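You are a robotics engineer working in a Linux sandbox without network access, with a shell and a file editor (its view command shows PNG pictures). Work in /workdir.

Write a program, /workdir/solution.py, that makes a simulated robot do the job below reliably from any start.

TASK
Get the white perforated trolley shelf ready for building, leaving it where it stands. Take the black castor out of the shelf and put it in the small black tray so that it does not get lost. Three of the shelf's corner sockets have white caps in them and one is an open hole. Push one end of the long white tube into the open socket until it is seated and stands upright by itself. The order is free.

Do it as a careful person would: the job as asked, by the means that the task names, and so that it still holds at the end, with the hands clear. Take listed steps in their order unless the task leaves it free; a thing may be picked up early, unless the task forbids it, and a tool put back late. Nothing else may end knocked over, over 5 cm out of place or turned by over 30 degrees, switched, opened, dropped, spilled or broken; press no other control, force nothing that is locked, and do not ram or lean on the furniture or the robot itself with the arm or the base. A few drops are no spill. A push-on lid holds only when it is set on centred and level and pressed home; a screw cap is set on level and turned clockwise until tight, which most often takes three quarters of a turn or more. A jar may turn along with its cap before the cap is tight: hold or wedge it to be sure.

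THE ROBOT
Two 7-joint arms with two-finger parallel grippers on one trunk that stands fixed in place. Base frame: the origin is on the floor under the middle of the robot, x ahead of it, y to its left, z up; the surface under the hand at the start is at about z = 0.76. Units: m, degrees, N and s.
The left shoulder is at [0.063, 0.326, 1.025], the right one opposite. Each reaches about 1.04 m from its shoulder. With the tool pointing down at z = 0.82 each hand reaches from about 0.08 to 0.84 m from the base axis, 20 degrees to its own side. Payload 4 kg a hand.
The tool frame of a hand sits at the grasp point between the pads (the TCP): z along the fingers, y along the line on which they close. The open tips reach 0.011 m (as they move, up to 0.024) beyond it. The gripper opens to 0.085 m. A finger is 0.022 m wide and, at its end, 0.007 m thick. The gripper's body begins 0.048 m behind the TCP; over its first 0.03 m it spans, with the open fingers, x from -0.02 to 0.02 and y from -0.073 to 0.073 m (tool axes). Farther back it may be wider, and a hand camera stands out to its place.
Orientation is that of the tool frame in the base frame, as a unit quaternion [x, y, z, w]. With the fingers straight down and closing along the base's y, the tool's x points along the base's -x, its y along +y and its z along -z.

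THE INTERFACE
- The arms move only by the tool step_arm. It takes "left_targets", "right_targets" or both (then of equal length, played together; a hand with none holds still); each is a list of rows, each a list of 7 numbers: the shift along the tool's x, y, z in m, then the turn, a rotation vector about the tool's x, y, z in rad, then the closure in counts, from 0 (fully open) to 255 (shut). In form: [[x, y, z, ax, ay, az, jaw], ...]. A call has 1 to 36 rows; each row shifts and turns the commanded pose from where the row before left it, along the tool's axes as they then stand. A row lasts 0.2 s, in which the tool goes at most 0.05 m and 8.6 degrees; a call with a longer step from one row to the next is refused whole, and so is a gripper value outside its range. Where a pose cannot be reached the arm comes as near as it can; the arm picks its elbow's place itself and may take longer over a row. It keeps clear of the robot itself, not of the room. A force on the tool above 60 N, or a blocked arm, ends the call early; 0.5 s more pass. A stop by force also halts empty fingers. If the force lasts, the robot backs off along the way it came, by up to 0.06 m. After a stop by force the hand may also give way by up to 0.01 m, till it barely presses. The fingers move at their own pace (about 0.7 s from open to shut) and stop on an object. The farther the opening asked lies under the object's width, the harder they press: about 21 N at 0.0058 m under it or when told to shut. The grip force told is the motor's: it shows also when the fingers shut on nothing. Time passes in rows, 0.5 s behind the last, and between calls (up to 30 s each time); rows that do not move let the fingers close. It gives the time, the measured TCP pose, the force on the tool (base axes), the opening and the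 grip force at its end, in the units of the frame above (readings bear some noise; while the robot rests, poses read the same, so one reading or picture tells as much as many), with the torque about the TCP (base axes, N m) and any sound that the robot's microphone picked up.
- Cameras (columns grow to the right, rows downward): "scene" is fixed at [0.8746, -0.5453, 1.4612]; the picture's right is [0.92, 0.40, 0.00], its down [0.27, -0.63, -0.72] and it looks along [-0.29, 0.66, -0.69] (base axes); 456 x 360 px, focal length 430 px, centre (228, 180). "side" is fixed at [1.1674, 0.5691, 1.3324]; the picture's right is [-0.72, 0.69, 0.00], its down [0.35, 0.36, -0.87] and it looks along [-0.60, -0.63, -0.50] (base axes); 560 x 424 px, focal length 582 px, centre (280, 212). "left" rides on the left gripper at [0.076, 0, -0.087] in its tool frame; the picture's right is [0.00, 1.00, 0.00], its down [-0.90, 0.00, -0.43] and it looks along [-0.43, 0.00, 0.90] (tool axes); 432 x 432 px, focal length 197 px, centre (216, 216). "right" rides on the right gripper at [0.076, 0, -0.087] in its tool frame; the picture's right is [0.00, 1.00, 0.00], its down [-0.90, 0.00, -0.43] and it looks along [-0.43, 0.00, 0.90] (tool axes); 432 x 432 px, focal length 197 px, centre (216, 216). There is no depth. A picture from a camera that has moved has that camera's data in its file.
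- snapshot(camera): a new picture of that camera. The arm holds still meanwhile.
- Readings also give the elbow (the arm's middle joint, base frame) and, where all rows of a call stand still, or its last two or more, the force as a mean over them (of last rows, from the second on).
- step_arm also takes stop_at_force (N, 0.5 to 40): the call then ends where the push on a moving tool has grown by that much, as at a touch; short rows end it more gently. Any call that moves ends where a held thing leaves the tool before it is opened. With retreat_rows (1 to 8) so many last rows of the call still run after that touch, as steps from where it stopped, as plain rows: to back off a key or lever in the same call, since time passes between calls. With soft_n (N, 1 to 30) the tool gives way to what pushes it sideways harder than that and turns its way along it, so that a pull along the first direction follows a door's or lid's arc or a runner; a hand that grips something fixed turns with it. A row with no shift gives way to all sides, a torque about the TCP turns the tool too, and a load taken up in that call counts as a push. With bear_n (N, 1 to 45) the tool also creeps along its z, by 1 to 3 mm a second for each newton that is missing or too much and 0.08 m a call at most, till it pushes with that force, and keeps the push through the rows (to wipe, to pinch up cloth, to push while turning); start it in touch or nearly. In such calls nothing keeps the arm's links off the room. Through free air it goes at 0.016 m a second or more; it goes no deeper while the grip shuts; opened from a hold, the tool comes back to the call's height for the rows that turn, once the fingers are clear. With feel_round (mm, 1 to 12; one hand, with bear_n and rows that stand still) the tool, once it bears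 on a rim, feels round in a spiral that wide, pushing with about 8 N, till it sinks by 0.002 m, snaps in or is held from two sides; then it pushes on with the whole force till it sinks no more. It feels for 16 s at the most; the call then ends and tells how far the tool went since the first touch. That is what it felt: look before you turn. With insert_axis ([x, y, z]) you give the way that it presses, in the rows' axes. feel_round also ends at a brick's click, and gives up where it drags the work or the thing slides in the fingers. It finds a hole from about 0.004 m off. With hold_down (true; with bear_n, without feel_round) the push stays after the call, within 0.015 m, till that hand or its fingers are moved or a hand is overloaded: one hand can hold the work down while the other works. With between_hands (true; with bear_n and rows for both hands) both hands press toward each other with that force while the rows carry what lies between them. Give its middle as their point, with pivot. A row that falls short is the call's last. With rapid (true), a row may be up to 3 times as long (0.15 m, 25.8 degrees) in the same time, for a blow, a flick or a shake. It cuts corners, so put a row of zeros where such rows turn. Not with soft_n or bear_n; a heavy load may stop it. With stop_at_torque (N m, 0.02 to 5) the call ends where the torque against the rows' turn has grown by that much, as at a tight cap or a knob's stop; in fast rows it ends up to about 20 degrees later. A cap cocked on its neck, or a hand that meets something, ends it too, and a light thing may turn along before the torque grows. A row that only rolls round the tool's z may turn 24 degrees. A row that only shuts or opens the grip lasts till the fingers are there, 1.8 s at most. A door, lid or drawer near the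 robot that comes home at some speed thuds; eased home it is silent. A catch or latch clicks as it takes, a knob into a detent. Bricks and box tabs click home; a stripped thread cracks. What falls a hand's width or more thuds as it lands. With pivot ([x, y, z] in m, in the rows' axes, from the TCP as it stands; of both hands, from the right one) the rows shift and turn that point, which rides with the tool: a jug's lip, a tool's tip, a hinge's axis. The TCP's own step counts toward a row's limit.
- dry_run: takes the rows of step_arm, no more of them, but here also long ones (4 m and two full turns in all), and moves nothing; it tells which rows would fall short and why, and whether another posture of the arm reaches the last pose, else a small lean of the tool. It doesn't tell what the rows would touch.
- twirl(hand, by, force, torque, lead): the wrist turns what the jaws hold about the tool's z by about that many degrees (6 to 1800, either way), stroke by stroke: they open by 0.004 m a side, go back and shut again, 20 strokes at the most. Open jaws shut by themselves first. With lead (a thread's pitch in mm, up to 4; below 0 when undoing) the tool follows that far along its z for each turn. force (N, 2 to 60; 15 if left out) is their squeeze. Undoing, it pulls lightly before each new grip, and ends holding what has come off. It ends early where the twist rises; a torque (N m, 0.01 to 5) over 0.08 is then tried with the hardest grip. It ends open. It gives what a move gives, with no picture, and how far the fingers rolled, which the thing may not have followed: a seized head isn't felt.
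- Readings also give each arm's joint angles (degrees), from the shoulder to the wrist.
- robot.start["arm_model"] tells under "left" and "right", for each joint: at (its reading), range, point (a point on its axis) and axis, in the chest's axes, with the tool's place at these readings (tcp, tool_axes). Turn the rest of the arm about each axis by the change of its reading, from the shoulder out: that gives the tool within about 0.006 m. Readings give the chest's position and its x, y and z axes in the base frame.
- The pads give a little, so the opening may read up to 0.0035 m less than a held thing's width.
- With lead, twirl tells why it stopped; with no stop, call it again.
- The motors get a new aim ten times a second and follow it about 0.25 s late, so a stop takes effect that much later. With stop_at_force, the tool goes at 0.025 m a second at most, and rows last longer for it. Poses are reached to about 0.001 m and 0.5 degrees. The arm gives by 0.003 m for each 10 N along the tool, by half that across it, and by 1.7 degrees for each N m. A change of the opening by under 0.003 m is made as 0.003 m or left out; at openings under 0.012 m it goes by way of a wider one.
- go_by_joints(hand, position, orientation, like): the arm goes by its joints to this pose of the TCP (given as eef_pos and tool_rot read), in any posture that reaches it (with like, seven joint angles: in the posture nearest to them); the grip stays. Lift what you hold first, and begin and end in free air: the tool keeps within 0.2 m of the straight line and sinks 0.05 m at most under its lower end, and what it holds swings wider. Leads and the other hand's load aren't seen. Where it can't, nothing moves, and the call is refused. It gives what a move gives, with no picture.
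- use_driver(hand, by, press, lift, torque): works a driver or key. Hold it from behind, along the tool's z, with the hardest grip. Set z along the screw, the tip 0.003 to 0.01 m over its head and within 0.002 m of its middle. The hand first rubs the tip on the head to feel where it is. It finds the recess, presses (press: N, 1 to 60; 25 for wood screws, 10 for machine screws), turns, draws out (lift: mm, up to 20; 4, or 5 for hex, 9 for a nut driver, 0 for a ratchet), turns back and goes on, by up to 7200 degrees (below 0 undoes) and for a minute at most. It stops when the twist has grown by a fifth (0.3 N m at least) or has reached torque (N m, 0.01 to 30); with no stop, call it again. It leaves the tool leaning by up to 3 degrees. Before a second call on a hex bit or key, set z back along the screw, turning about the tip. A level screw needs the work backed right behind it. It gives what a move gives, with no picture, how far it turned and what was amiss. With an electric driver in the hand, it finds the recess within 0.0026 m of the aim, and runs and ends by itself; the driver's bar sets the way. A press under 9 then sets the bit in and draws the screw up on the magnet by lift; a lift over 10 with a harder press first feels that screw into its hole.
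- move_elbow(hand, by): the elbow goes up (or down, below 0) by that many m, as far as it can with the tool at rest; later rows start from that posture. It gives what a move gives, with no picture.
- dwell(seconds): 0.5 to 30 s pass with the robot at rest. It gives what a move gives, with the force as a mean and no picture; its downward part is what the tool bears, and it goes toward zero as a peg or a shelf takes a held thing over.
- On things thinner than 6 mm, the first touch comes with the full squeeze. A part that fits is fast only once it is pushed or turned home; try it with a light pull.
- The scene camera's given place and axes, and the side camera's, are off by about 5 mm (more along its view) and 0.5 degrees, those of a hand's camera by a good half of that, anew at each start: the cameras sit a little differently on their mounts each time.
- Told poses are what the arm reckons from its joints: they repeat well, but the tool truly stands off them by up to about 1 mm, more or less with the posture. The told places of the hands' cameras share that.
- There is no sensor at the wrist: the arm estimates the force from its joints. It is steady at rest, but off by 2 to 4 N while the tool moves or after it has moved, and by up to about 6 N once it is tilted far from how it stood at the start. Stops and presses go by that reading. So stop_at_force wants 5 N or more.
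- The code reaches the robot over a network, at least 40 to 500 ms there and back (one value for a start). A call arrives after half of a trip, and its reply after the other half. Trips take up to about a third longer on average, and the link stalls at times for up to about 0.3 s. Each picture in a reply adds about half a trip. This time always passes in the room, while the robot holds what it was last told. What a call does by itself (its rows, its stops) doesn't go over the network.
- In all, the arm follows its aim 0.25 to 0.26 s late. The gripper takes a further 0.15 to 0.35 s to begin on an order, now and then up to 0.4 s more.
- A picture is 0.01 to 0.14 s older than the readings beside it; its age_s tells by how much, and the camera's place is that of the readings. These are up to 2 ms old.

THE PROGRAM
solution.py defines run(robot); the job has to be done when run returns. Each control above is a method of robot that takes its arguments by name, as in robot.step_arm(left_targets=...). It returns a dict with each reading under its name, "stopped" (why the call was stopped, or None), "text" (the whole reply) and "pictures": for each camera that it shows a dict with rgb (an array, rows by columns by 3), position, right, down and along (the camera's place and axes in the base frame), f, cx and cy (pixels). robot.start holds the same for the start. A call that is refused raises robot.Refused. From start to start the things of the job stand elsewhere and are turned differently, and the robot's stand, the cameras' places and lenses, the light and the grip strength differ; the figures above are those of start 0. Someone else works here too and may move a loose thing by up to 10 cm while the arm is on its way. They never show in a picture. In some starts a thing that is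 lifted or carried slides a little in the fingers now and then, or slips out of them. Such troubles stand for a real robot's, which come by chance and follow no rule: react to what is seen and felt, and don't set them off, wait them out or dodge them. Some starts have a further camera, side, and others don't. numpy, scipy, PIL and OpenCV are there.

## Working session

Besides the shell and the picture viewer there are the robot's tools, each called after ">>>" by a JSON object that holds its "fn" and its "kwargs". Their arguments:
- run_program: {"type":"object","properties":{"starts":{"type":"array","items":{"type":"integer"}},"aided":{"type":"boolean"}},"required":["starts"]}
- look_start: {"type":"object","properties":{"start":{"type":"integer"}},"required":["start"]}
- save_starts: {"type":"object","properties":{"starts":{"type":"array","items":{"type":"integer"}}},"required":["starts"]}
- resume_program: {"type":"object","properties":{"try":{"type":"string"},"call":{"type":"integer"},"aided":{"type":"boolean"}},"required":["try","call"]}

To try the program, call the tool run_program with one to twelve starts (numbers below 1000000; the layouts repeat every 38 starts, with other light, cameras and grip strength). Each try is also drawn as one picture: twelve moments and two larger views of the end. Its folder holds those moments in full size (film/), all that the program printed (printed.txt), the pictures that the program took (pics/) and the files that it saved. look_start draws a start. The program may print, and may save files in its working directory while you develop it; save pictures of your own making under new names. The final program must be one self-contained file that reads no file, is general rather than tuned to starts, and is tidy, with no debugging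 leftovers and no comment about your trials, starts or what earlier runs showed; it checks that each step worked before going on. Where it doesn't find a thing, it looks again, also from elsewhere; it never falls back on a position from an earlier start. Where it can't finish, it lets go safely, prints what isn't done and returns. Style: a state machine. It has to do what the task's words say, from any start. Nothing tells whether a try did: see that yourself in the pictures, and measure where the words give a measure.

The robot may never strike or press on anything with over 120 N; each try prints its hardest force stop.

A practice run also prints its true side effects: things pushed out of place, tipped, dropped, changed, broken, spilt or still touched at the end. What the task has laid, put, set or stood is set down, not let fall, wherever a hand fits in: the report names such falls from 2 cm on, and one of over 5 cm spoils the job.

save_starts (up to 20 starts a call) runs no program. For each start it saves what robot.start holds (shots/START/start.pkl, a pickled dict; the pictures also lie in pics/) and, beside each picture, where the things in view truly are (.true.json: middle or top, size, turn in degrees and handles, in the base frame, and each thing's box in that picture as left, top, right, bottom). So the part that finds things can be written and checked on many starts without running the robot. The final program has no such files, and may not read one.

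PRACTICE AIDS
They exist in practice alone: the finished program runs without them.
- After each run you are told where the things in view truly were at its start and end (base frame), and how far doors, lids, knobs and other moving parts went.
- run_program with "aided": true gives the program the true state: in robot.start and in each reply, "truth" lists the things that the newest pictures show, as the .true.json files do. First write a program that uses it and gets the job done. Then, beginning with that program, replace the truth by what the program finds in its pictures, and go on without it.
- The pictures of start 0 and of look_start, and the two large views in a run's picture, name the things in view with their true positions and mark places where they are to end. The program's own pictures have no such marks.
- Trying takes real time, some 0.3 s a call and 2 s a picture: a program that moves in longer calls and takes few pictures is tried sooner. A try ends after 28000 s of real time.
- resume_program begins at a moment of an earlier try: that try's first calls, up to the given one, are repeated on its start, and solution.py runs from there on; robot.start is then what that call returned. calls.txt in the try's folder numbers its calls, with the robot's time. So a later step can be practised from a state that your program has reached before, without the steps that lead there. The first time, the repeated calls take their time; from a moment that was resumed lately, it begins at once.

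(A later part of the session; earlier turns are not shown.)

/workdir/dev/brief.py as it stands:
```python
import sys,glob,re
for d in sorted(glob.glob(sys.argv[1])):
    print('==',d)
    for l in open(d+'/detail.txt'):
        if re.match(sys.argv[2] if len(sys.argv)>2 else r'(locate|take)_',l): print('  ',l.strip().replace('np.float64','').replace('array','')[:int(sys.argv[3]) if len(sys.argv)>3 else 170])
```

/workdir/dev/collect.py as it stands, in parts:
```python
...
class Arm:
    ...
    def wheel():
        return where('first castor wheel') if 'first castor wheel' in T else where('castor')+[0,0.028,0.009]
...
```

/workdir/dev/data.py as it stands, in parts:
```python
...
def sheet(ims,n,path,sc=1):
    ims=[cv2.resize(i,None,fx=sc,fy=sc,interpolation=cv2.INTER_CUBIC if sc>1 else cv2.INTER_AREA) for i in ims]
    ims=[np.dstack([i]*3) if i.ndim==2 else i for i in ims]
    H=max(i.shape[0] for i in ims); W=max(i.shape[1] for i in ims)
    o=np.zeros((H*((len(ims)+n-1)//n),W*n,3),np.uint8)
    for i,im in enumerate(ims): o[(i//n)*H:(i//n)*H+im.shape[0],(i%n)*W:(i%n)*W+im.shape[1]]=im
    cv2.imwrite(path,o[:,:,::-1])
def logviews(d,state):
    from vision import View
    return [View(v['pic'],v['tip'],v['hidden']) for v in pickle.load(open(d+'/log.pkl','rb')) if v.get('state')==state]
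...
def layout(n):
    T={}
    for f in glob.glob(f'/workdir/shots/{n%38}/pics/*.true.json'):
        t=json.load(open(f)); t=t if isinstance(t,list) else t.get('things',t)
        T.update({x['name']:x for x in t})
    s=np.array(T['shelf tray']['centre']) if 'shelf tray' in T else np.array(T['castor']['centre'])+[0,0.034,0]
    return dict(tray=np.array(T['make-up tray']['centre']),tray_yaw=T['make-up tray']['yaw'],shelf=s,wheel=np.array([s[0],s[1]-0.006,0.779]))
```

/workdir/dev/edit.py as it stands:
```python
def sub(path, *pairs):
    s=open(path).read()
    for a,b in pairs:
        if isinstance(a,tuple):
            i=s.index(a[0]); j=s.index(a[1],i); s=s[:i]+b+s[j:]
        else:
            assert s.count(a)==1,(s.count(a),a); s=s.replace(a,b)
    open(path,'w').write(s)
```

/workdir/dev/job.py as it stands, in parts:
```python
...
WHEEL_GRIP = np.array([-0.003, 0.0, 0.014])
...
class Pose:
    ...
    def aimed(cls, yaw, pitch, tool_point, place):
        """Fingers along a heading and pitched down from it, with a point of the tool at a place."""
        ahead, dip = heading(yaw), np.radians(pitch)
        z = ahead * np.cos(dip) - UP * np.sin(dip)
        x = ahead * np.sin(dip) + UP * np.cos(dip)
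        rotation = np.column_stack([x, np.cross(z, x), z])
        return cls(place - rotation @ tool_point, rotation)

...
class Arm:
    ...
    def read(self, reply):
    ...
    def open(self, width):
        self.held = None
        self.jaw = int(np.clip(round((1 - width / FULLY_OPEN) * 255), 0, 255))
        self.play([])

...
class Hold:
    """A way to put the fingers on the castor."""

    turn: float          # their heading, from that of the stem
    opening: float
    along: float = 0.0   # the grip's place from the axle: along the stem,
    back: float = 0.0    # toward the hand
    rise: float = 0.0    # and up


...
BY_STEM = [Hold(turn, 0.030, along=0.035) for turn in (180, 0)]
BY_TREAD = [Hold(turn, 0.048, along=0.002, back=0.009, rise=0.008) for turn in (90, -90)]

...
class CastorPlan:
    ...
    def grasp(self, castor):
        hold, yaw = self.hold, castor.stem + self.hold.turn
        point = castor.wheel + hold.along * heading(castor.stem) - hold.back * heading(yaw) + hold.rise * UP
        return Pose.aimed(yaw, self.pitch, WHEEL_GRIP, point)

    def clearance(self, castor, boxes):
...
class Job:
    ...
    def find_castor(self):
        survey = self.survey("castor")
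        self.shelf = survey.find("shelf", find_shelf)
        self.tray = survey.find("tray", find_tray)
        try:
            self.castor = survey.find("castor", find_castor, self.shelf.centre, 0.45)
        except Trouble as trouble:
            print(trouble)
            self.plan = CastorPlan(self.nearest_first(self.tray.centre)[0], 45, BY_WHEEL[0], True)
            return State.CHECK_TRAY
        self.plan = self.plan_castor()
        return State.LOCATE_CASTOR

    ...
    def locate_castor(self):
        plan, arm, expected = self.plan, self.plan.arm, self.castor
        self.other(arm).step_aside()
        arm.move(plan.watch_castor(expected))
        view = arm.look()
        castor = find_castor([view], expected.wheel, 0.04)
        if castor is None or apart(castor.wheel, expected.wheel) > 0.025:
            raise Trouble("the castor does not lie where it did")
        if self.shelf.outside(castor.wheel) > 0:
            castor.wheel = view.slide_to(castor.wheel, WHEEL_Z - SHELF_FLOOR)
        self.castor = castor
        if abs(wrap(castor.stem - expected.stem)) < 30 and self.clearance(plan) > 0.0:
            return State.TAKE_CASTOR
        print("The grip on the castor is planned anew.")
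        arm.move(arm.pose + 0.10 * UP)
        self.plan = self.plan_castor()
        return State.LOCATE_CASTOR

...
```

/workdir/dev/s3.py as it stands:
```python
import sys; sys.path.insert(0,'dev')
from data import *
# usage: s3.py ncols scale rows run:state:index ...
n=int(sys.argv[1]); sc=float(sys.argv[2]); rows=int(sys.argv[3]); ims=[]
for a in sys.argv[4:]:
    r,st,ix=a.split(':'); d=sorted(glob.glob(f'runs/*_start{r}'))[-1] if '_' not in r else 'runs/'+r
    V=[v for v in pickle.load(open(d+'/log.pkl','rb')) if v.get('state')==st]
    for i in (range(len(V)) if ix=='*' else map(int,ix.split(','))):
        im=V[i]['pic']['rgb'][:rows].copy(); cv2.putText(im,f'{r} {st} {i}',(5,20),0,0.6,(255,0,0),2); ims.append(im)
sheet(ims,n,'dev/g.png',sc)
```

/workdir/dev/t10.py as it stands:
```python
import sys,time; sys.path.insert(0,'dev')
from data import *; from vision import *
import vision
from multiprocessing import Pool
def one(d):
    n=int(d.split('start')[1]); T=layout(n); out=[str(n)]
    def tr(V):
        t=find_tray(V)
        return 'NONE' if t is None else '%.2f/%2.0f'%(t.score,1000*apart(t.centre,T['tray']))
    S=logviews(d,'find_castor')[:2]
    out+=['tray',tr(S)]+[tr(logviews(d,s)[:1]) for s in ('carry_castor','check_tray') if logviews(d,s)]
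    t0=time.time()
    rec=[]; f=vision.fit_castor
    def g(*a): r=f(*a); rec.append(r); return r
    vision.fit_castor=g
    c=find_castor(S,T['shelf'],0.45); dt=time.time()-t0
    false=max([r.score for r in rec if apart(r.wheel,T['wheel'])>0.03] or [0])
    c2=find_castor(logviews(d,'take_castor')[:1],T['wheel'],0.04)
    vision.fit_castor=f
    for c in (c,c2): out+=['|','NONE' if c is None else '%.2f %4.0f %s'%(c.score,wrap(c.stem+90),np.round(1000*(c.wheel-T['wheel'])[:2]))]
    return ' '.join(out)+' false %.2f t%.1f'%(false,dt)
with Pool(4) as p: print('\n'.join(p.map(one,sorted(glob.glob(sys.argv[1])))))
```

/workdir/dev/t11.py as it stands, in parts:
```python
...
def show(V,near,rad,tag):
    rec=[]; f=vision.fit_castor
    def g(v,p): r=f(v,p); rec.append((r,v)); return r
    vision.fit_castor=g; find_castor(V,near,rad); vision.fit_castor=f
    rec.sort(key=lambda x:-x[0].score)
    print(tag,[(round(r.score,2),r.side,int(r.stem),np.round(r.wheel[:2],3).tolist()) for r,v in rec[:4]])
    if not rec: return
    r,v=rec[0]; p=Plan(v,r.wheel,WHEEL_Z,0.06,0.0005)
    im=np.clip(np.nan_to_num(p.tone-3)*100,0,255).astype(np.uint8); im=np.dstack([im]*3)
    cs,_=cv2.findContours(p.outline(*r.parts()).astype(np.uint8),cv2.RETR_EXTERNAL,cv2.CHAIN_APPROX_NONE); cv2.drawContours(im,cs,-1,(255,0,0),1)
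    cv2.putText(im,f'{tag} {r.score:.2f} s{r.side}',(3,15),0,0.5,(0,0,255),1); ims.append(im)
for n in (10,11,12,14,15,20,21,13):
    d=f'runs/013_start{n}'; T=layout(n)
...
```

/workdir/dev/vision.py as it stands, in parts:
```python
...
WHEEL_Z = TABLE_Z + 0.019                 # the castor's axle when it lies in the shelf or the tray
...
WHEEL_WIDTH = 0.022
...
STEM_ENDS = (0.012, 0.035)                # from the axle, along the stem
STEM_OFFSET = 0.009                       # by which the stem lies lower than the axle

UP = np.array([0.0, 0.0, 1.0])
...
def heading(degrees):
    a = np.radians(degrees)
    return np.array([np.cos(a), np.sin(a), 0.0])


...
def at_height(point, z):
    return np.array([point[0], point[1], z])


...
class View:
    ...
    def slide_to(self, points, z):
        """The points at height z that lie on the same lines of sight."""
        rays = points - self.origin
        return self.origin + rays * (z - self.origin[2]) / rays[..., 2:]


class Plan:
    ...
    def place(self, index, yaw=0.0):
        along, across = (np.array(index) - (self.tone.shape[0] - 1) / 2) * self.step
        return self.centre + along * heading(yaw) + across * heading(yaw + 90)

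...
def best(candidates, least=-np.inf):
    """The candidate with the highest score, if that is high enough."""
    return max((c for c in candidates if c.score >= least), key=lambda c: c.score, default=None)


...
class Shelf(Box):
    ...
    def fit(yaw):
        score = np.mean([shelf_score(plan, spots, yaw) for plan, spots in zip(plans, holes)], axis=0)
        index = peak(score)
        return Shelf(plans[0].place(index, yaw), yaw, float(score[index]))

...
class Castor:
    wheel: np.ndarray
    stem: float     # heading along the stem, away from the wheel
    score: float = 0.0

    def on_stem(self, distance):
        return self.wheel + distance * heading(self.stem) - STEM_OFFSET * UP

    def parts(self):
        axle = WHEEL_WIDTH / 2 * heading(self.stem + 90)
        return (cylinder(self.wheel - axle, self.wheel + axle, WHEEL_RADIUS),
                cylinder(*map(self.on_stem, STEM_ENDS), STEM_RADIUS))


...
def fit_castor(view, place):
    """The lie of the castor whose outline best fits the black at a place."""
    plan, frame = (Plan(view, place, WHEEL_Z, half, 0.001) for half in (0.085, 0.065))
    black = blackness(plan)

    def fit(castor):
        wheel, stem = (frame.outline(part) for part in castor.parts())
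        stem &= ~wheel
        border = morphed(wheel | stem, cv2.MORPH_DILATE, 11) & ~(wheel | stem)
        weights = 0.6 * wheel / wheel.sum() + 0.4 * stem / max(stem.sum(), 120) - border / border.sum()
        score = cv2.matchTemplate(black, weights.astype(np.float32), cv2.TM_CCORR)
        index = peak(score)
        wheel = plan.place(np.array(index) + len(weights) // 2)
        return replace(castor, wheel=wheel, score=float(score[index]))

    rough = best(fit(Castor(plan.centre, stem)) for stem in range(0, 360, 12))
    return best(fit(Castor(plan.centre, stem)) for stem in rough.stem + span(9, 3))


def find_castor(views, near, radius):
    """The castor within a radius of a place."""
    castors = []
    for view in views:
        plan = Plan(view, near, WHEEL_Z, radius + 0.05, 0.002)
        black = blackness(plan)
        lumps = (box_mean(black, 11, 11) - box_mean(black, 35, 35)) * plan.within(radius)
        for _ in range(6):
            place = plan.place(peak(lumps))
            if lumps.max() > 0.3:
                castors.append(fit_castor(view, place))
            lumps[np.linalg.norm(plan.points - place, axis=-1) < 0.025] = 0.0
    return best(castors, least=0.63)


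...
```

>>> {"fn": "run_program", "kwargs": {"starts": [10,11,12,14,15,20,21,22], "aided": true}}

```text
start 10: the program ran to its end; ended at 112 s after 51 calls; force stops 0; side effects: none; picture: runs/014_start10/film.png
truly, at the start (base frame, m): castor middle [0.72, -0.104, 0.77], turned -90.0 degrees; make-up tray middle [0.903, -0.077, 0.772], turned -32.0 degrees; plastic tube middle [0.72, 0.17, 0.766], turned 89.0 degrees; single tray near right corner socket top [0.641, 0.07, 0.778], turned -90.0 degrees; end cap middle [0.641, -0.21, 0.786], turned -90.0 degrees; first castor swivel middle [0.72, -0.082, 0.777], turned to 0.0 degrees (shut 0.0, open 360.0); first castor wheel middle [0.72, -0.076, 0.779], turned to -94.9 degrees (shut 0.0, open 360.0); shelf tray middle [0.72, -0.07, 0.777], turned -90.0 degrees; end cap middle [0.799, -0.21, 0.786], turned -90.0 degrees; end cap middle [0.799, 0.07, 0.786], turned -90.0 degrees
truly, at the end (base frame, m): castor middle [0.89, -0.07, 0.776], turned 78.0 degrees; make-up tray middle [0.903, -0.077, 0.772], turned -32.0 degrees; plastic tube middle [0.72, 0.17, 0.766], turned 89.0 degrees; single tray near right corner socket top [0.641, 0.07, 0.778], turned -90.0 degrees; end cap middle [0.799, 0.07, 0.786], turned -91.0 degrees; shelf tray middle [0.72, -0.07, 0.777], turned -90.0 degrees; first castor swivel middle [0.91, -0.081, 0.776], turned to -0.0 degrees (shut 0.0, open 360.0); first castor wheel middle [0.915, -0.085, 0.776], turned to -169.6 degrees (shut 0.0, open 360.0); end cap middle [0.799, -0.21, 0.786], turned -91.0 degrees; end cap middle [0.641, -0.21, 0.786], turned -91.0 degrees; lipstick cap middle [0.988, -0.244, 0.806], turned 174.0 degrees; lipstick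 cap middle [0.987, -0.269, 0.816], turned 172.0 degrees; lipstick cap middle [1.012, -0.248, 0.808], turned 169.0 degrees; slim lipstick cap middle [0.986, -0.293, 0.828], turned 170.0 degrees; lipstick cap middle [1.013, -0.273, 0.814], turned 176.0 degrees; blue lip balm cap middle [1.043, -0.251, 0.804], turned 172.0 degrees
truly, parts that move: first castor swivel turns from 0 (shut) to 360 (open) degrees: 0 at the start, -0.2 to 0 on the way, -0 at the end; first castor wheel turns from 0 (shut) to 360 (open) degrees: -94.9 at the start, -172.8 to -94.5 on the way, -169.6 at the end
STAGED slip at [ 0.718 -0.082  0.832] 0.0
TAKE_CASTOR: the right hand has lost what it held
The castor is in the tray.
NOT DONE: the tube is not in the socket.

start 11: the program ran to its end; ended at 109 s after 44 calls; force stops 0; side effects: none; picture: runs/014_start11/film.png
truly, at the start (base frame, m): castor middle [0.67, -0.104, 0.77], turned -90.0 degrees; make-up tray middle [0.87, 0.081, 0.772], turned 78.0 degrees; plastic tube middle [0.67, 0.17, 0.766], turned 89.0 degrees; single tray near right corner socket top [0.591, 0.07, 0.778], turned -90.0 degrees; end cap middle [0.591, -0.21, 0.786], turned -90.0 degrees; first castor wheel middle [0.67, -0.076, 0.779], turned to -94.9 degrees (shut 0.0, open 360.0); first castor swivel middle [0.67, -0.082, 0.777], turned to 0.0 degrees (shut 0.0, open 360.0); shelf tray middle [0.67, -0.07, 0.777], turned -90.0 degrees; end cap middle [0.749, 0.07, 0.786], turned -90.0 degrees; end cap middle [0.749, -0.21, 0.786], turned -90.0 degrees
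truly, at the end (base frame, m): castor middle [0.888, 0.072, 0.773], turned -24.0 degrees; make-up tray middle [0.87, 0.081, 0.772], turned 78.0 degrees; plastic tube middle [0.67, 0.17, 0.766], turned 89.0 degrees; single tray near right corner socket top [0.591, 0.07, 0.778], turned -90.0 degrees; end cap middle [0.75, 0.07, 0.786], turned -89.0 degrees; first castor wheel middle [0.861, 0.08, 0.78], turned to -317.2 degrees (shut 0.0, open 360.0); first castor swivel middle [0.867, 0.079, 0.779], turned to -3.6 degrees (shut 0.0, open 360.0); shelf tray middle [0.67, -0.07, 0.777], turned -90.0 degrees; end cap middle [0.59, -0.21, 0.786], turned -89.0 degrees; end cap middle [0.75, -0.21, 0.786], turned -91.0 degrees; lipstick cap middle [0.938, -0.244, 0.806], turned 174.0 degrees; paper tissue middle [1.138, 0.107, 0.774], its own corners [[1.092, 0.184, 0.76], [1.076, 0.083, 0.76], [1.163, 0.053, 0.76], [1.215, 0.114, 0.769]], 57% lying open
truly, parts that move: first castor wheel turns from 0 (shut) to 360 (open) degrees: -94.9 at the start, -317.2 to -90.4 on the way, -317.2 at the end; first castor swivel turns from 0 (shut) to 360 (open) degrees: 0 at the start, -3.6 to 0 on the way, -3.6 at the end
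STAGED slip at [ 0.668 -0.071  0.872] 0.0
TAKE_CASTOR: the left hand has lost what it held
The castor is in the tray.
NOT DONE: the tube is not in the socket.

start 12: the program ran to its end; ended at 160 s after 71 calls; force stops 0; side effects: none; picture: runs/014_start12/film.png
truly, at the start (base frame, m): castor middle [0.67, -0.104, 0.77], turned -90.0 degrees; make-up tray middle [0.884, 0.059, 0.772], turned 52.0 degrees; plastic tube middle [0.67, 0.17, 0.766], turned 89.0 degrees; single tray near right corner socket top [0.591, 0.07, 0.778], turned -90.0 degrees; end cap middle [0.591, -0.21, 0.786], turned -90.0 degrees; first castor swivel middle [0.67, -0.082, 0.777], turned to 0.0 degrees (shut 0.0, open 360.0); first castor wheel middle [0.67, -0.076, 0.779], turned to -94.9 degrees (shut 0.0, open 360.0); shelf tray middle [0.67, -0.07, 0.777], turned -90.0 degrees; end cap middle [0.749, -0.21, 0.786], turned -90.0 degrees; end cap middle [0.749, 0.07, 0.786], turned -90.0 degrees
truly, at the end (base frame, m): castor middle [0.908, 0.057, 0.772], turned 34.0 degrees; make-up tray middle [0.884, 0.059, 0.772], turned 52.0 degrees; plastic tube middle [0.67, 0.17, 0.766], turned 89.0 degrees; single tray near right corner socket top [0.591, 0.07, 0.778], turned -90.0 degrees; end cap middle [0.75, 0.07, 0.786], turned -83.0 degrees; first castor wheel middle [0.882, 0.065, 0.78], turned to -61.0 degrees (shut 0.0, open 360.0); first castor swivel middle [0.887, 0.063, 0.778], turned to -0.4 degrees (shut 0.0, open 360.0); shelf tray middle [0.67, -0.07, 0.777], turned -90.0 degrees; end cap middle [0.59, -0.21, 0.786], turned -83.0 degrees; end cap middle [0.75, -0.21, 0.786], turned -97.0 degrees; lipstick cap middle [0.938,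 -0.244, 0.806], turned 174.0 degrees; paper tissue middle [1.138, 0.107, 0.774], its own corners [[1.092, 0.184, 0.76], [1.076, 0.083, 0.76], [1.163, 0.053, 0.76], [1.215, 0.114, 0.769]], 57% lying open
truly, parts that move: first castor swivel turns from 0 (shut) to 360 (open) degrees: 0 at the start, -1.5 to 2.8 on the way, -0.4 at the end; first castor wheel turns from 0 (shut) to 360 (open) degrees: -94.9 at the start, -215.8 to -60.7 on the way, -61 at the end
STAGED slip at [ 0.71  -0.004  0.875] 0.0
CARRY_CASTOR: the left hand has lost what it held
The castor is laid in the shelf's middle, to be taken anew.
The castor is in the tray.
NOT DONE: the tube is not in the socket.

start 14: the program ran to its end; ended at 288 s after 143 calls; force stops 0; side effects: none; picture: runs/014_start14/film.png
truly, at the start (base frame, m): castor middle [0.67, -0.154, 0.77], turned -90.0 degrees; make-up tray middle [0.87, -0.207, 0.772], turned -5.0 degrees; plastic tube middle [0.67, 0.12, 0.766], turned 89.0 degrees; single tray near right corner socket top [0.591, 0.02, 0.778], turned -90.0 degrees; end cap middle [0.591, -0.26, 0.786], turned -90.0 degrees; first castor wheel middle [0.67, -0.126, 0.779], turned to -94.9 degrees (shut 0.0, open 360.0); first castor swivel middle [0.67, -0.132, 0.777], turned to 0.0 degrees (shut 0.0, open 360.0); shelf tray middle [0.67, -0.12, 0.777], turned -90.0 degrees; end cap middle [0.749, -0.26, 0.786], turned -90.0 degrees; end cap middle [0.749, 0.02, 0.786], turned -90.0 degrees
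truly, at the end (base frame, m): castor middle [0.799, -0.253, 0.772], turned -84.0 degrees; make-up tray middle [0.87, -0.207, 0.772], turned -5.0 degrees; plastic tube middle [0.67, 0.12, 0.766], turned 89.0 degrees; single tray near right corner socket top [0.59, 0.021, 0.778], turned -91.0 degrees; end cap middle [0.745, -0.261, 0.786], turned -91.0 degrees; first castor wheel middle [0.77, -0.247, 0.772], turned to -227.9 degrees (shut 0.0, open 360.0); first castor swivel middle [0.776, -0.249, 0.772], turned to -3.6 degrees (shut 0.0, open 360.0); end cap middle [0.586, -0.259, 0.786], turned -91.0 degrees; shelf tray middle [0.668, -0.12, 0.777], turned -91.0 degrees; lipstick cap middle [0.937, -0.319, 0.816], turned 172.0 degrees; lipstick cap middle [0.938, -0.294, 0.806], turned 174.0 degrees; slim lipstick cap middle [0.936, -0.343, 0.828], turned 170.0 degrees; lipstick cap middle [0.962, -0.297, 0.808], turned 169.0 degrees; end cap middle [0.749, 0.019, 0.786], turned -91.0 degrees; eye pencil middle [0.919, -0.418, 0.835], turned -89.0 degrees; lipstick cap middle [0.963, -0.323, 0.814], turned 176.0 degrees
truly, parts that move: first castor wheel turns from 0 (shut) to 360 (open) degrees: -94.9 at the start, -227.9 to -94.9 on the way, -227.9 at the end; first castor swivel turns from 0 (shut) to 360 (open) degrees: 0 at the start, -3.6 to 0.1 on the way, -3.6 at the end
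STAGED slip at [ 0.806 -0.219  0.875] 0.0
LAY_CASTOR: the right hand has lost what it held
LOCATE_CASTOR: the castor does not lie where it did
LOCATE_CASTOR: the castor does not lie where it did
LOCATE_CASTOR: the castor does not lie where it did
LOCATE_CASTOR: the castor does not lie where it did
LOCATE_CASTOR: the castor does not lie where it did
LOCATE_CASTOR: the castor does not lie where it did
LOCATE_CASTOR: the castor does not lie where it did
NOT DONE: the castor is not in the tray.
NOT DONE: the tube is not in the socket.

start 15: the program ran to its end; ended at 109 s after 42 calls; force stops 0; side effects: none; picture: runs/014_start15/film.png
truly, at the start (base frame, m): castor middle [0.67, -0.154, 0.77], turned -90.0 degrees; make-up tray middle [0.84, -0.33, 0.772], turned 2.0 degrees; plastic tube middle [0.67, 0.12, 0.766], turned 89.0 degrees; single tray near right corner socket top [0.591, 0.02, 0.778], turned -90.0 degrees; end cap middle [0.591, -0.26, 0.786], turned -90.0 degrees; first castor swivel middle [0.67, -0.132, 0.777], turned to 0.0 degrees (shut 0.0, open 360.0); first castor wheel middle [0.67, -0.126, 0.779], turned to -94.9 degrees (shut 0.0, open 360.0); shelf tray middle [0.67, -0.12, 0.777], turned -90.0 degrees; end cap middle [0.749, -0.26, 0.786], turned -90.0 degrees; end cap middle [0.749, 0.02, 0.786], turned -90.0 degrees
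truly, at the end (base frame, m): castor middle [0.843, -0.33, 0.773], turned 12.0 degrees; make-up tray middle [0.84, -0.33, 0.772], turned 2.0 degrees; plastic tube middle [0.67, 0.12, 0.766], turned 89.0 degrees; single tray near right corner socket top [0.591, 0.02, 0.778], turned -90.0 degrees; end cap middle [0.749, -0.26, 0.786], turned -90.0 degrees; end cap middle [0.591, -0.26, 0.786], turned -90.0 degrees; first castor wheel middle [0.815, -0.336, 0.78], turned to -154.2 degrees (shut 0.0, open 360.0); first castor swivel middle [0.821, -0.335, 0.779], turned to -0.4 degrees (shut 0.0, open 360.0); eye pencil middle [0.919, -0.418, 0.835], turned -89.0 degrees; slim lipstick cap middle [0.936, -0.343, 0.828], turned 170.0 degrees; lipstick cap middle [0.937, -0.319, 0.816], turned 172.0 degrees; shelf tray middle [0.67, -0.12, 0.777], turned -90.0 degrees; lipstick cap middle [0.938, -0.294, 0.806], turned 174.0 degrees; lip crayon middle [0.944, -0.417, 0.827], turned -91.0 degrees; slim lipstick middle [0.936, -0.343, 0.8], turned 170.0 degrees; blusher brush middle [0.964, -0.421, 0.833], turned -89.0 degrees
truly, parts that move: first castor swivel turns from 0 (shut) to 360 (open) degrees: 0 at the start, -0.4 to 1 on the way, -0.4 at the end; first castor wheel turns from 0 (shut) to 360 (open) degrees: -94.9 at the start, -168.2 to -94.7 on the way, -154.2 at the end
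STAGED slip at [ 0.858 -0.331  0.873] 0.0
LAY_CASTOR: the right hand has lost what it held
the castor is not to be seen
The castor is in the tray.
NOT DONE: the tube is not in the socket.

start 20: the program ran to its end; ended at 203 s after 76 calls; force stops 0; side effects: none; picture: runs/014_start20/film.png
truly, at the start (base frame, m): castor middle [0.67, -0.204, 0.77], turned -90.0 degrees; make-up tray middle [0.884, -0.184, 0.772], turned 36.0 degrees; plastic tube middle [0.67, 0.07, 0.766], turned 89.0 degrees; single tray near right corner socket top [0.59, -0.03, 0.778], turned -90.0 degrees; end cap middle [0.591, -0.31, 0.786], turned -90.0 degrees; first castor swivel middle [0.67, -0.182, 0.777], turned to 0.0 degrees (shut 0.0, open 360.0); first castor wheel middle [0.67, -0.176, 0.779], turned to -94.9 degrees (shut 0.0, open 360.0); shelf tray middle [0.67, -0.17, 0.777], turned -90.0 degrees; end cap middle [0.749, -0.31, 0.786], turned -90.0 degrees; end cap middle [0.749, -0.03, 0.786], turned -90.0 degrees
truly, at the end (base frame, m): castor middle [0.872, -0.187, 0.772], turned -80.0 degrees; make-up tray middle [0.884, -0.184, 0.772], turned 36.0 degrees; plastic tube middle [0.67, 0.07, 0.766], turned 89.0 degrees; single tray near right corner socket top [0.59, -0.03, 0.778], turned -90.0 degrees; end cap middle [0.749, -0.311, 0.786], turned -83.0 degrees; shelf tray middle [0.67, -0.17, 0.777], turned -90.0 degrees; first castor swivel middle [0.894, -0.184, 0.778], turned to -94.6 degrees (shut 0.0, open 360.0); first castor wheel middle [0.9, -0.182, 0.78], turned to -65.2 degrees (shut 0.0, open 360.0); end cap middle [0.75, -0.03, 0.786], turned -83.0 degrees; end cap middle [0.59, -0.31, 0.786], turned -83.0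 degrees; lipstick cap middle [0.938, -0.344, 0.806], turned 174.0 degrees; lipstick cap middle [0.937, -0.369, 0.816], turned 172.0 degrees; slim lipstick cap middle [0.936, -0.393, 0.828], turned 170.0 degrees; lipstick cap middle [0.962, -0.348, 0.808], turned 169.0 degrees; lipstick cap middle [0.963, -0.373, 0.814], turned 176.0 degrees; blue lip balm cap middle [0.993, -0.351, 0.804], turned 172.0 degrees
truly, parts that move: first castor swivel turns from 0 (shut) to 360 (open) degrees: 0 at the start, -96.6 to 0 on the way, -94.6 at the end; first castor wheel turns from 0 (shut) to 360 (open) degrees: -94.9 at the start, -218.6 to -61.8 on the way, -65.2 at the end
STAGED slip at [ 0.756 -0.209  0.877] 0.0
CARRY_CASTOR: the right hand has lost what it held
The castor is laid in the shelf's middle, to be taken anew.
The castor is in the tray.
NOT DONE: the tube is not in the socket.

start 21: the program ran to its end; ended at 153 s after 69 calls; force stops 0; side effects: none; picture: runs/014_start21/film.png
truly, at the start (base frame, m): castor middle [0.72, -0.104, 0.77], turned -90.0 degrees; make-up tray middle [0.876, 0.069, 0.772], turned 169.0 degrees; plastic tube middle [0.72, 0.17, 0.766], turned 89.0 degrees; single tray near right corner socket top [0.641, 0.07, 0.778], turned -90.0 degrees; end cap middle [0.641, -0.21, 0.786], turned -90.0 degrees; first castor swivel middle [0.72, -0.082, 0.777], turned to 0.0 degrees (shut 0.0, open 360.0); first castor wheel middle [0.72, -0.076, 0.779], turned to -94.9 degrees (shut 0.0, open 360.0); shelf tray middle [0.72, -0.07, 0.777], turned -90.0 degrees; end cap middle [0.799, -0.21, 0.786], turned -90.0 degrees; end cap middle [0.799, 0.07, 0.786], turned -90.0 degrees
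truly, at the end (base frame, m): castor middle [0.894, 0.06, 0.772], turned 49.0 degrees; make-up tray middle [0.876, 0.069, 0.772], turned 169.0 degrees; plastic tube middle [0.72, 0.17, 0.766], turned 89.0 degrees; single tray near right corner socket top [0.641, 0.07, 0.778], turned -90.0 degrees; end cap middle [0.8, 0.07, 0.786], turned -83.0 degrees; first castor wheel middle [0.868, 0.069, 0.78], turned to -6.6 degrees (shut 0.0, open 360.0); first castor swivel middle [0.873, 0.067, 0.778], turned to -0.8 degrees (shut 0.0, open 360.0); shelf tray middle [0.72, -0.07, 0.777], turned -90.0 degrees; end cap middle [0.8, -0.211, 0.786], turned -97.0 degrees; end cap middle [0.64, -0.211, 0.786], turned -83.0 degrees
truly, parts that move: first castor swivel turns from 0 (shut) to 360 (open) degrees: 0 at the start, -1.7 to 1 on the way, -0.8 at the end; first castor wheel turns from 0 (shut) to 360 (open) degrees: -94.9 at the start, -168.5 to -6.6 on the way, -6.6 at the end
STAGED slip at [0.742 0.025 0.876] 0.0
CARRY_CASTOR: the left hand has lost what it held
The castor is laid in the shelf's middle, to be taken anew.
The castor is in the tray.
NOT DONE: the tube is not in the socket.

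start 22: the program ran to its end; ended at 247 s after 146 calls; force stops 0; side effects: none; picture: runs/014_start22/film.png
truly, at the start (base frame, m): castor middle [0.67, -0.104, 0.77], turned -90.0 degrees; make-up tray middle [0.886, 0.033, 0.772], turned 37.0 degrees; plastic tube middle [0.67, 0.17, 0.766], turned 89.0 degrees; single tray near right corner socket top [0.591, 0.07, 0.778], turned -90.0 degrees; end cap middle [0.591, -0.21, 0.786], turned -90.0 degrees; first castor wheel middle [0.67, -0.076, 0.779], turned to -94.9 degrees (shut 0.0, open 360.0); first castor swivel middle [0.67, -0.082, 0.777], turned to 0.0 degrees (shut 0.0, open 360.0); end cap middle [0.749, 0.07, 0.786], turned -90.0 degrees; shelf tray middle [0.67, -0.07, 0.777], turned -90.0 degrees
truly, at the end (base frame, m): castor middle [0.835, 0.008, 0.772], turned -19.0 degrees; make-up tray middle [0.889, 0.035, 0.772], turned 35.0 degrees; plastic tube middle [0.67, 0.17, 0.766], turned 89.0 degrees; single tray near right corner socket top [0.591, 0.07, 0.778], turned -90.0 degrees; end cap middle [0.749, -0.21, 0.786], turned -90.0 degrees; shelf tray middle [0.67, -0.07, 0.777], turned -90.0 degrees; end cap middle [0.591, -0.21, 0.786], turned -90.0 degrees; first castor wheel middle [0.818, -0.015, 0.772], turned to -195.9 degrees (shut 0.0, open 360.0); first castor swivel middle [0.822, -0.01, 0.772], turned to -2.0 degrees (shut 0.0, open 360.0); end cap middle [0.749, 0.07, 0.786], turned -90.0 degrees; lipstick cap middle [0.938, -0.244, 0.806], turned 174.0 degrees; lipstick cap middle [0.937, -0.269, 0.816], turned 172.0 degrees; slim lipstick cap middle [0.936, -0.293, 0.828], turned 170.0 degrees; lipstick cap middle [0.962, -0.248, 0.808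], turned 169.0 degrees; lipstick cap middle [0.963, -0.273, 0.814], turned 176.0 degrees; eye pencil middle [0.919, -0.368, 0.835], turned -89.0 degrees
truly, parts that move: first castor wheel turns from 0 (shut) to 360 (open) degrees: -94.9 at the start, -195.9 to -94.5 on the way, -195.9 at the end; first castor swivel turns from 0 (shut) to 360 (open) degrees: 0 at the start, -2 to 0 on the way, -2 at the end
STAGED slip at [0.754 0.048 0.876] 0.0
CARRY_CASTOR: the left hand has lost what it held
LOCATE_CASTOR: the castor does not lie where it did
LOCATE_CASTOR: the castor does not lie where it did
LOCATE_CASTOR: the castor does not lie where it did
LOCATE_CASTOR: the castor does not lie where it did
LOCATE_CASTOR: the castor does not lie where it did
LOCATE_CASTOR: the castor does not lie where it did
LOCATE_CASTOR: the castor does not lie where it did
NOT DONE: the castor is not in the tray.
NOT DONE: the tube is not in the socket.
```

```bash
cd /workdir; python dev/brief.py 'runs/014_start14' '(locate|take)_|   find_castor' 200 | head -14;  python dev/brief.py 'runs/014_start22' '(locate|take)_|   find_castor' 200 | head -14; python dev/brief.py 'runs/014_start[12][012]' 'take_' 200; python dev/s3.py 4 1 432 14:find_castor:2,3 14:locate_castor:1,2 22:find_castor:2,3 22:locate_castor:1,2
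```

```text
== runs/014_start14
   find_castor Castor(wheel=([ 0.674, -0.129,  0.779]), stem=np.int64(270), score=0.8717542886734009)
   locate_castor t=20.0 {'arm': 'right', 'pitch': 55, 'hold': Hold(turn=180, opening=0.044, along=0.0, back=0.0, rise=0.0), 'to_tray': True} clear 0.0518
   find_castor Castor(wheel=([ 0.669, -0.131,  0.779]), stem=np.int64(270), score=0.8226373791694641)
   take_castor t=34.4 {'arm': 'right', 'pitch': 55, 'hold': Hold(turn=180, opening=0.044, along=0.0, back=0.0, rise=0.0), 'to_tray': True} clear 0.0548
   find_castor None
   find_castor Castor(wheel=([ 0.7789, -0.2471,  0.779 ]), stem=np.int64(339), score=0.7170354127883911)
   locate_castor t=77.4 {'arm': 'right', 'pitch': 75, 'hold': Hold(turn=0, opening=0.044, along=0.0, back=0.0, rise=0.0), 'to_tray': False} clear 0.0027
   find_castor None
   find_castor Castor(wheel=([ 0.7789, -0.2481,  0.779 ]), stem=np.int64(339), score=0.7104662656784058)
   locate_castor t=106.0 {'arm': 'right', 'pitch': 75, 'hold': Hold(turn=0, opening=0.044, along=0.0, back=0.0, rise=0.0), 'to_tray': False} clear 0.0040
   find_castor None
   find_castor None
   find_castor None
== runs/014_start22
   find_castor Castor(wheel=([ 0.67 , -0.081,  0.779]), stem=np.int64(270), score=0.869527280330658)
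   locate_castor t=20.5 {'arm': 'left', 'pitch': 55, 'hold': Hold(turn=0, opening=0.044, along=0.0, back=0.0, rise=0.0), 'to_tray': True} clear 0.0538
   find_castor Castor(wheel=([ 0.669, -0.078,  0.779]), stem=np.int64(270), score=0.8870545029640198)
   take_castor t=33.1 {'arm': 'left', 'pitch': 55, 'hold': Hold(turn=0, opening=0.044, along=0.0, back=0.0, rise=0.0), 'to_tray': True} clear 0.0528
   find_castor Castor(wheel=([ 0.814, -0.014,  0.779]), stem=np.int64(48), score=0.6317148208618164)
   locate_castor t=61.5 {'arm': 'right', 'pitch': 45, 'hold': Hold(turn=0, opening=0.044, along=0.0, back=0.0, rise=0.0), 'to_tray': True} clear 0.0089
   find_castor None
   find_castor None
   find_castor Castor(wheel=([ 0.816, -0.012,  0.779]), stem=np.int64(36), score=0.6515814065933228)
   locate_castor t=94.8 {'arm': 'right', 'pitch': 45, 'hold': Hold(turn=0, opening=0.044, along=0.0, back=0.0, rise=0.0), 'to_tray': True} clear 0.0124
   find_castor None
   find_castor Castor(wheel=([ 0.815, -0.012,  0.779]), stem=np.int64(48), score=0.6660170555114746)
   locate_castor t=115.3 {'arm': 'right', 'pitch': 45, 'hold': Hold(turn=0, opening=0.044, along=0.0, back=0.0, rise=0.0), 'to_tray': True} clear 0.0099
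== runs/014_start10
   take_castor t=34.4 {'arm': 'right', 'pitch': 55, 'hold': Hold(turn=180, opening=0.044, along=0.0, back=0.0, rise=0.0), 'to_tray': True} clear 0.0538
   take_castor t=80.4 {'arm': 'left', 'pitch': 45, 'hold': Hold(turn=180, opening=0.044, along=0.0, back=0.0, rise=0.0), 'to_tray': True} clear 0.0277
== runs/014_start11
   take_castor t=33.4 {'arm': 'left', 'pitch': 55, 'hold': Hold(turn=0, opening=0.044, along=0.0, back=0.0, rise=0.0), 'to_tray': True} clear 0.0528
   take_castor t=75.7 {'arm': 'left', 'pitch': 55, 'hold': Hold(turn=180, opening=0.044, along=0.0, back=0.0, rise=0.0), 'to_tray': True} clear 0.0130
== runs/014_start12
   take_castor t=32.5 {'arm': 'left', 'pitch': 55, 'hold': Hold(turn=0, opening=0.044, along=0.0, back=0.0, rise=0.0), 'to_tray': True} clear 0.0558
   take_castor t=79.8 {'arm': 'right', 'pitch': 75, 'hold': Hold(turn=180, opening=0.03, along=0.035, back=0.0, rise=0.0), 'to_tray': False} clear 0.0155
   take_castor t=128.6 {'arm': 'left', 'pitch': 55, 'hold': Hold(turn=180, opening=0.044, along=0.0, back=0.0, rise=0.0), 'to_tray': True} clear 0.0206
== runs/014_start20
   take_castor t=36.7 {'arm': 'right', 'pitch': 55, 'hold': Hold(turn=180, opening=0.044, along=0.0, back=0.0, rise=0.0), 'to_tray': True} clear 0.0518
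   take_castor t=95.4 {'arm': 'right', 'pitch': 75, 'hold': Hold(turn=0, opening=0.03, along=0.035, back=0.0, rise=0.0), 'to_tray': False} clear 0.0055
   take_castor t=164.8 {'arm': 'right', 'pitch': 55, 'hold': Hold(turn=0, opening=0.044, along=0.0, back=0.0, rise=0.0), 'to_tray': True} clear 0.0103
== runs/014_start21
   take_castor t=32.1 {'arm': 'left', 'pitch': 55, 'hold': Hold(turn=0, opening=0.044, along=0.0, back=0.0, rise=0.0), 'to_tray': True} clear 0.0528
   take_castor t=73.4 {'arm': 'left', 'pitch': 75, 'hold': Hold(turn=180, opening=0.03, along=0.035, back=0.0, rise=0.0), 'to_tray': False} clear 0.0325
   take_castor t=122.3 {'arm': 'left', 'pitch': 55, 'hold': Hold(turn=180, opening=0.044, along=0.0, back=0.0, rise=0.0), 'to_tray': True} clear 0.0143
== runs/014_start22
   take_castor t=33.1 {'arm': 'left', 'pitch': 55, 'hold': Hold(turn=0, opening=0.044, along=0.0, back=0.0, rise=0.0), 'to_tray': True} clear 0.0528
```

View /workdir/dev/g.png

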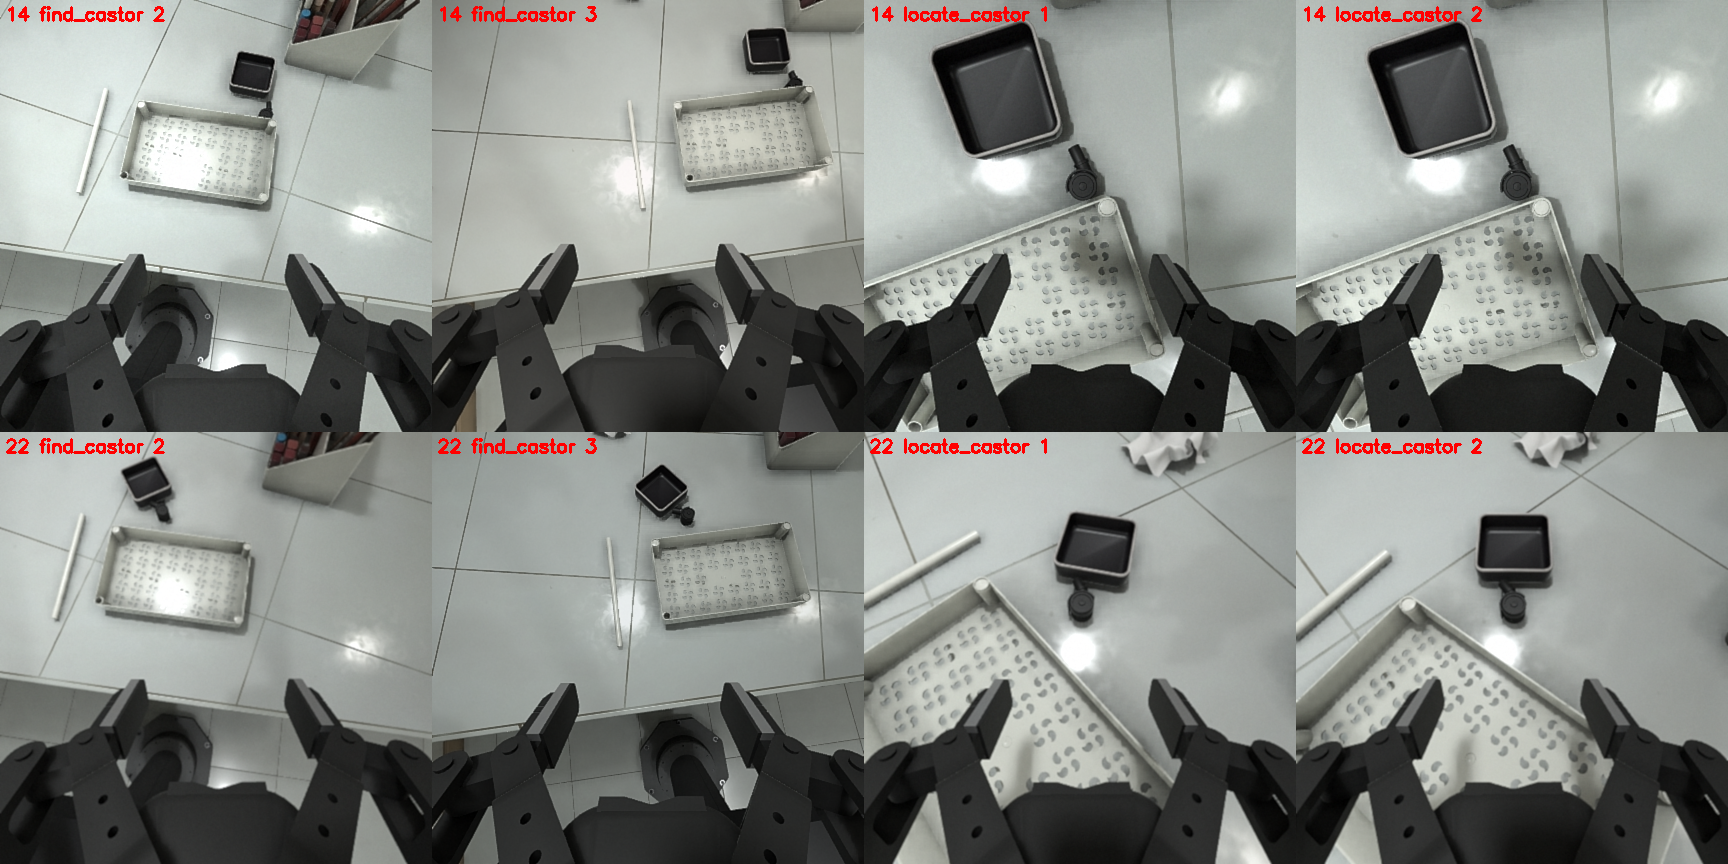

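```bash
cd /workdir; cat > /tmp/e.py <<'EOF'
import sys; sys.path.insert(0,'dev')
from edit import sub
sub('dev/vision.py',
("""    stem: float     # heading along the stem, away from the wheel
""","""    stem: float     # heading along the stem, away from the wheel
    side: int       # 0 on its tread; on its side 1 or -1, as the stem passes left or right of the axle
"""),
("""        return self.wheel + distance * heading(self.stem) - STEM_OFFSET * UP
""","""        aside = self.side * heading(self.stem + 90) if self.side else -UP
        return self.wheel + distance * heading(self.stem) + STEM_OFFSET * aside
"""),
("        axle = WHEEL_WIDTH / 2 * heading(self.stem + 90)\n","        axle = WHEEL_WIDTH / 2 * (UP if self.side else heading(self.stem + 90))\n"),
("""stem)) for stem in range(0, 360, 12))
    return best(fit(Castor(plan.centre, stem)) for""","""stem, side)) for stem in range(0, 360, 12) for side in (0, 1, -1))
    return best(fit(Castor(plan.centre, stem, rough.side)) for"""),
("# by which the stem lies lower than the axle","# by which the stem passes the axle"),
("def find_castor(views, near, radius):\n    \"\"\"The castor within a radius of a place.\"\"\"","def find_castor(views, near, radius, least):\n    \"\"\"The castor within a radius of a place, if its outline fits with the least score asked.\"\"\""),
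("best(castors, least=0.63)","best(castors, least)"),
)
sub('dev/job.py',
("self.shelf.centre, 0.45)","self.shelf.centre, 0.45, 0.62)"),
("expected.wheel, 0.04)","expected.wheel, 0.04, 0.5)"),
("""        point = castor.wheel + hold.along * heading(castor.stem) - hold.back * heading(yaw) + hold.rise * UP
        return Pose.aimed(yaw, self.pitch, WHEEL_GRIP, point)
""","""        point = at_height(castor.on_stem(hold.along), castor.wheel[2]) if hold.along else castor.wheel
        return Pose.aimed(yaw, self.pitch, WHEEL_GRIP, point - hold.back * heading(yaw) + hold.rise * UP)
"""),
("along=0.002, back","back"),
("""    along: float = 0.0   # the grip's place from the axle: along the stem,
    back: float = 0.0    # toward the hand
    rise: float = 0.0    # and up
""","""    along: float = 0.0   # how far along the stem they grip, if not on the wheel
    back: float = 0.0    # shift of the grip toward the hand
    rise: float = 0.0    # and upward
"""),
)
EOF
python /tmp/e.py; sed -i "s/T\['shelf'\],0.45)/T['shelf'],0.45,0.62)/; s/T\['wheel'\],0.04)/T['wheel'],0.04,0.5)/; s/'%.2f %4.0f %s'%(c.score,/'%.2f s%d %4.0f %s'%(c.score,c.side,/" dev/t10.py; python dev/t10.py 'runs/01[123]*' | sed 's/tray[^|]*|//' | awk '{printf "%s:%s%s,%s ",$1,$2,$3,$4; for(i=5;i<=NF;i++) if($i=="|") printf "%s%s,%s ",$(i+1),$(i+2),$(i+3); printf "f%s; ",$(NF-1)} END{print ""}'
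python - <<'EOF'
import re
s=open('/workdir/dev/t11.py').read()
s=s.replace("find_castor(V,near,rad)","find_castor(V,near,rad,0)")
s=s[:s.index('for n in (10')]+'''for d in ['013_start10','013_start11','013_start12','013_start14','013_start20','013_start21','014_start14','014_start22','014_start20','014_start12']:
    n=int(d.split('start')[1]); st='take_castor' if d<'014' else 'locate_castor'; d='runs/'+d; T=layout(n)
    S=logviews(d,'find_castor')
    show(S[2:4],T['shelf'],0.45,f'{n}far')
    C=logviews(d,st)
    if len(C)>1:
        c=C[1]; near=c.slide_to(c.origin+c.axes[2]-0.2*c.axes[1],WHEEL_Z); show([c],near,0.05,f'{n}near')
sheet(ims,7,'dev/g.png',1)
'''
open('/workdir/dev/t11.py','w').write(s)
EOF
python dev/t11.py | cut -c1-150
```

```text
100:0.91s0,0 0.83s0,0 f0.54; 101:0.85s0,0 0.85s0,0 f0.49; 102:0.84s0,0 0.81s0,0 f0.54; 103:0.87s0,0 0.83s0,0 f0.50; 104:0.81s0,0 0.84s0,0 f0.54; 105:0.82s0,3 0.85s0,0 f0.48; 106:0.83s0,0 0.83s0,0 f0.51; 107:0.81s0,3 0.79s0,0 f0.58; 108:0.85s0,3 0.91s0,0 f0.55; 109:0.88s0,0 0.89s0,0 f0.49; 110:0.86s0,0 0.85s0,0 f0.50; 111:0.90s0,0 0.87s0,0 f0.60; 112:0.83s0,0 0.86s0,0 f0.55; 113:0.87s0,0 0.85s0,0 f0.47; 114:0.90s0,0 0.86s0,0 f0.55; 115:0.80s0,0 0.80s0,0 f0.47; 116:0.82s0,0 0.89s0,0 f0.54; 117:0.87s0,0 0.90s0,0 f0.50; 118:0.86s0,0 0.80s0,0 f0.54; 119:0.80s0,0 0.79s0,0 f0.58; 120:0.85s0,0 0.69s-1,18 f0.54; 121:0.78s0,3 0.81s0,0 f0.47; 122:0.80s0,3 0.86s0,0 f0.46; 123:0.84s0,0 0.86s0,0 f0.46; 10:0.86s0,0 0.85s0,0 f0.56; 11:0.86s0,0 0.90s0,0 f0.49; 12:0.85s0,0 0.90s0,0 f0.49; 13:0.88s0,0 0.84s0,0 f0.56; 14:0.85s0,0 0.83s0,0 f0.51; 15:0.84s0,0 0.85s0,0 f0.52; 16:0.81s0,0 0.73s-1,18 f0.51; 17:0.81s0,3 0.82s0,0 f0.50; 18:0.85s0,0 0.88s0,0 f0.49; 19:0.86s0,0 0.87s0,0 f0.48; 20:0.79s0,0 0.84s0,0 f0.48; 21:0.82s0,0 0.91s0,0 f0.54; 
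10far [(0.79, -1, 78, [0.728, -0.129]), (0.77, -1, 75, [0.729, -0.135]), (0.75, -1, 75, [0.727, -0.126]), (0.53, 0, 306, [1.067, -0.313])]
10near [(0.73, -1, 78, [0.732, -0.133]), (0.73, -1, 75, [0.731, -0.133])]
11far [(0.71, 0, 138, [0.73, -0.126]), (0.67, 0, 135, [0.735, -0.129]), (0.5, -1, 294, [0.995, -0.253]), (0.46, 0, 285, [0.982, -0.274])]
11near [(0.67, 0, 138, [0.73, -0.128]), (0.67, 0, 138, [0.731, -0.129])]
12far [(0.67, -1, 147, [0.736, -0.057]), (0.6, 1, 105, [0.737, -0.052]), (0.5, -1, 291, [0.989, -0.252]), (0.47, 0, 288, [0.989, -0.272])]
12near [(0.71, 0, 114, [0.736, -0.057]), (0.69, 0, 117, [0.737, -0.057])]
14far [(0.76, 0, 102, [0.846, -0.298]), (0.75, 0, 96, [0.833, -0.295]), (0.5, -1, 348, [1.001, -0.372]), (0.47, -1, 291, [0.98, -0.305])]
20far [(0.7, -1, 306, [0.779, -0.187]), (0.68, 0, 297, [0.781, -0.192]), (0.64, -1, 309, [0.78, -0.19]), (0.48, 1, 315, [1.003, -0.421])]
20near [(0.78, -1, 309, [0.789, -0.186])]
21far [(0.67, -1, 171, [0.782, -0.014]), (0.65, 0, 144, [0.782, -0.015]), (0.56, -1, 291, [1.045, -0.255]), (0.55, 0, 306, [1.073, -0.316])]
21near [(0.62, 0, 141, [0.782, -0.013]), (0.62, 0, 144, [0.781, -0.012])]
14far [(0.62, 0, 342, [0.78, -0.248]), (0.59, 0, 351, [0.77, -0.247]), (0.5, 1, 129, [1.021, -0.379]), (0.45, -1, 285, [0.983, -0.306])]
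14near [(0.64, -1, 9, [0.768, -0.246]), (0.53, 0, -3, [0.77, -0.25])]
22far [(0.67, -1, 90, [0.814, -0.015]), (0.55, 1, -3, [0.813, -0.015]), (0.5, 0, 288, [0.988, -0.283]), (0.49, 0, 285, [0.99, -0.284])]
22near [(0.51, -1, 72, [0.815, -0.017]), (0.49, -1, 114, [0.835, 0.002]), (0.39, -1, 114, [0.855, -0.025])]
20far [(0.68, -1, 111, [0.777, -0.234]), (0.67, -1, 111, [0.777, -0.234]), (0.59, 0, 75, [0.774, -0.234]), (0.52, 0, 306, [0.772, -0.216])]
20near [(0.69, -1, 93, [0.78, -0.24]), (0.56, 0, 78, [0.782, -0.234])]
12far [(0.65, -1, 150, [0.737, -0.05]), (0.63, -1, 144, [0.739, -0.045]), (0.52, 0, 288, [0.989, -0.273]), (0.51, -1, 291, [0.988, -0.251])]
12near [(0.7, 0, 120, [0.735, -0.05])]
```

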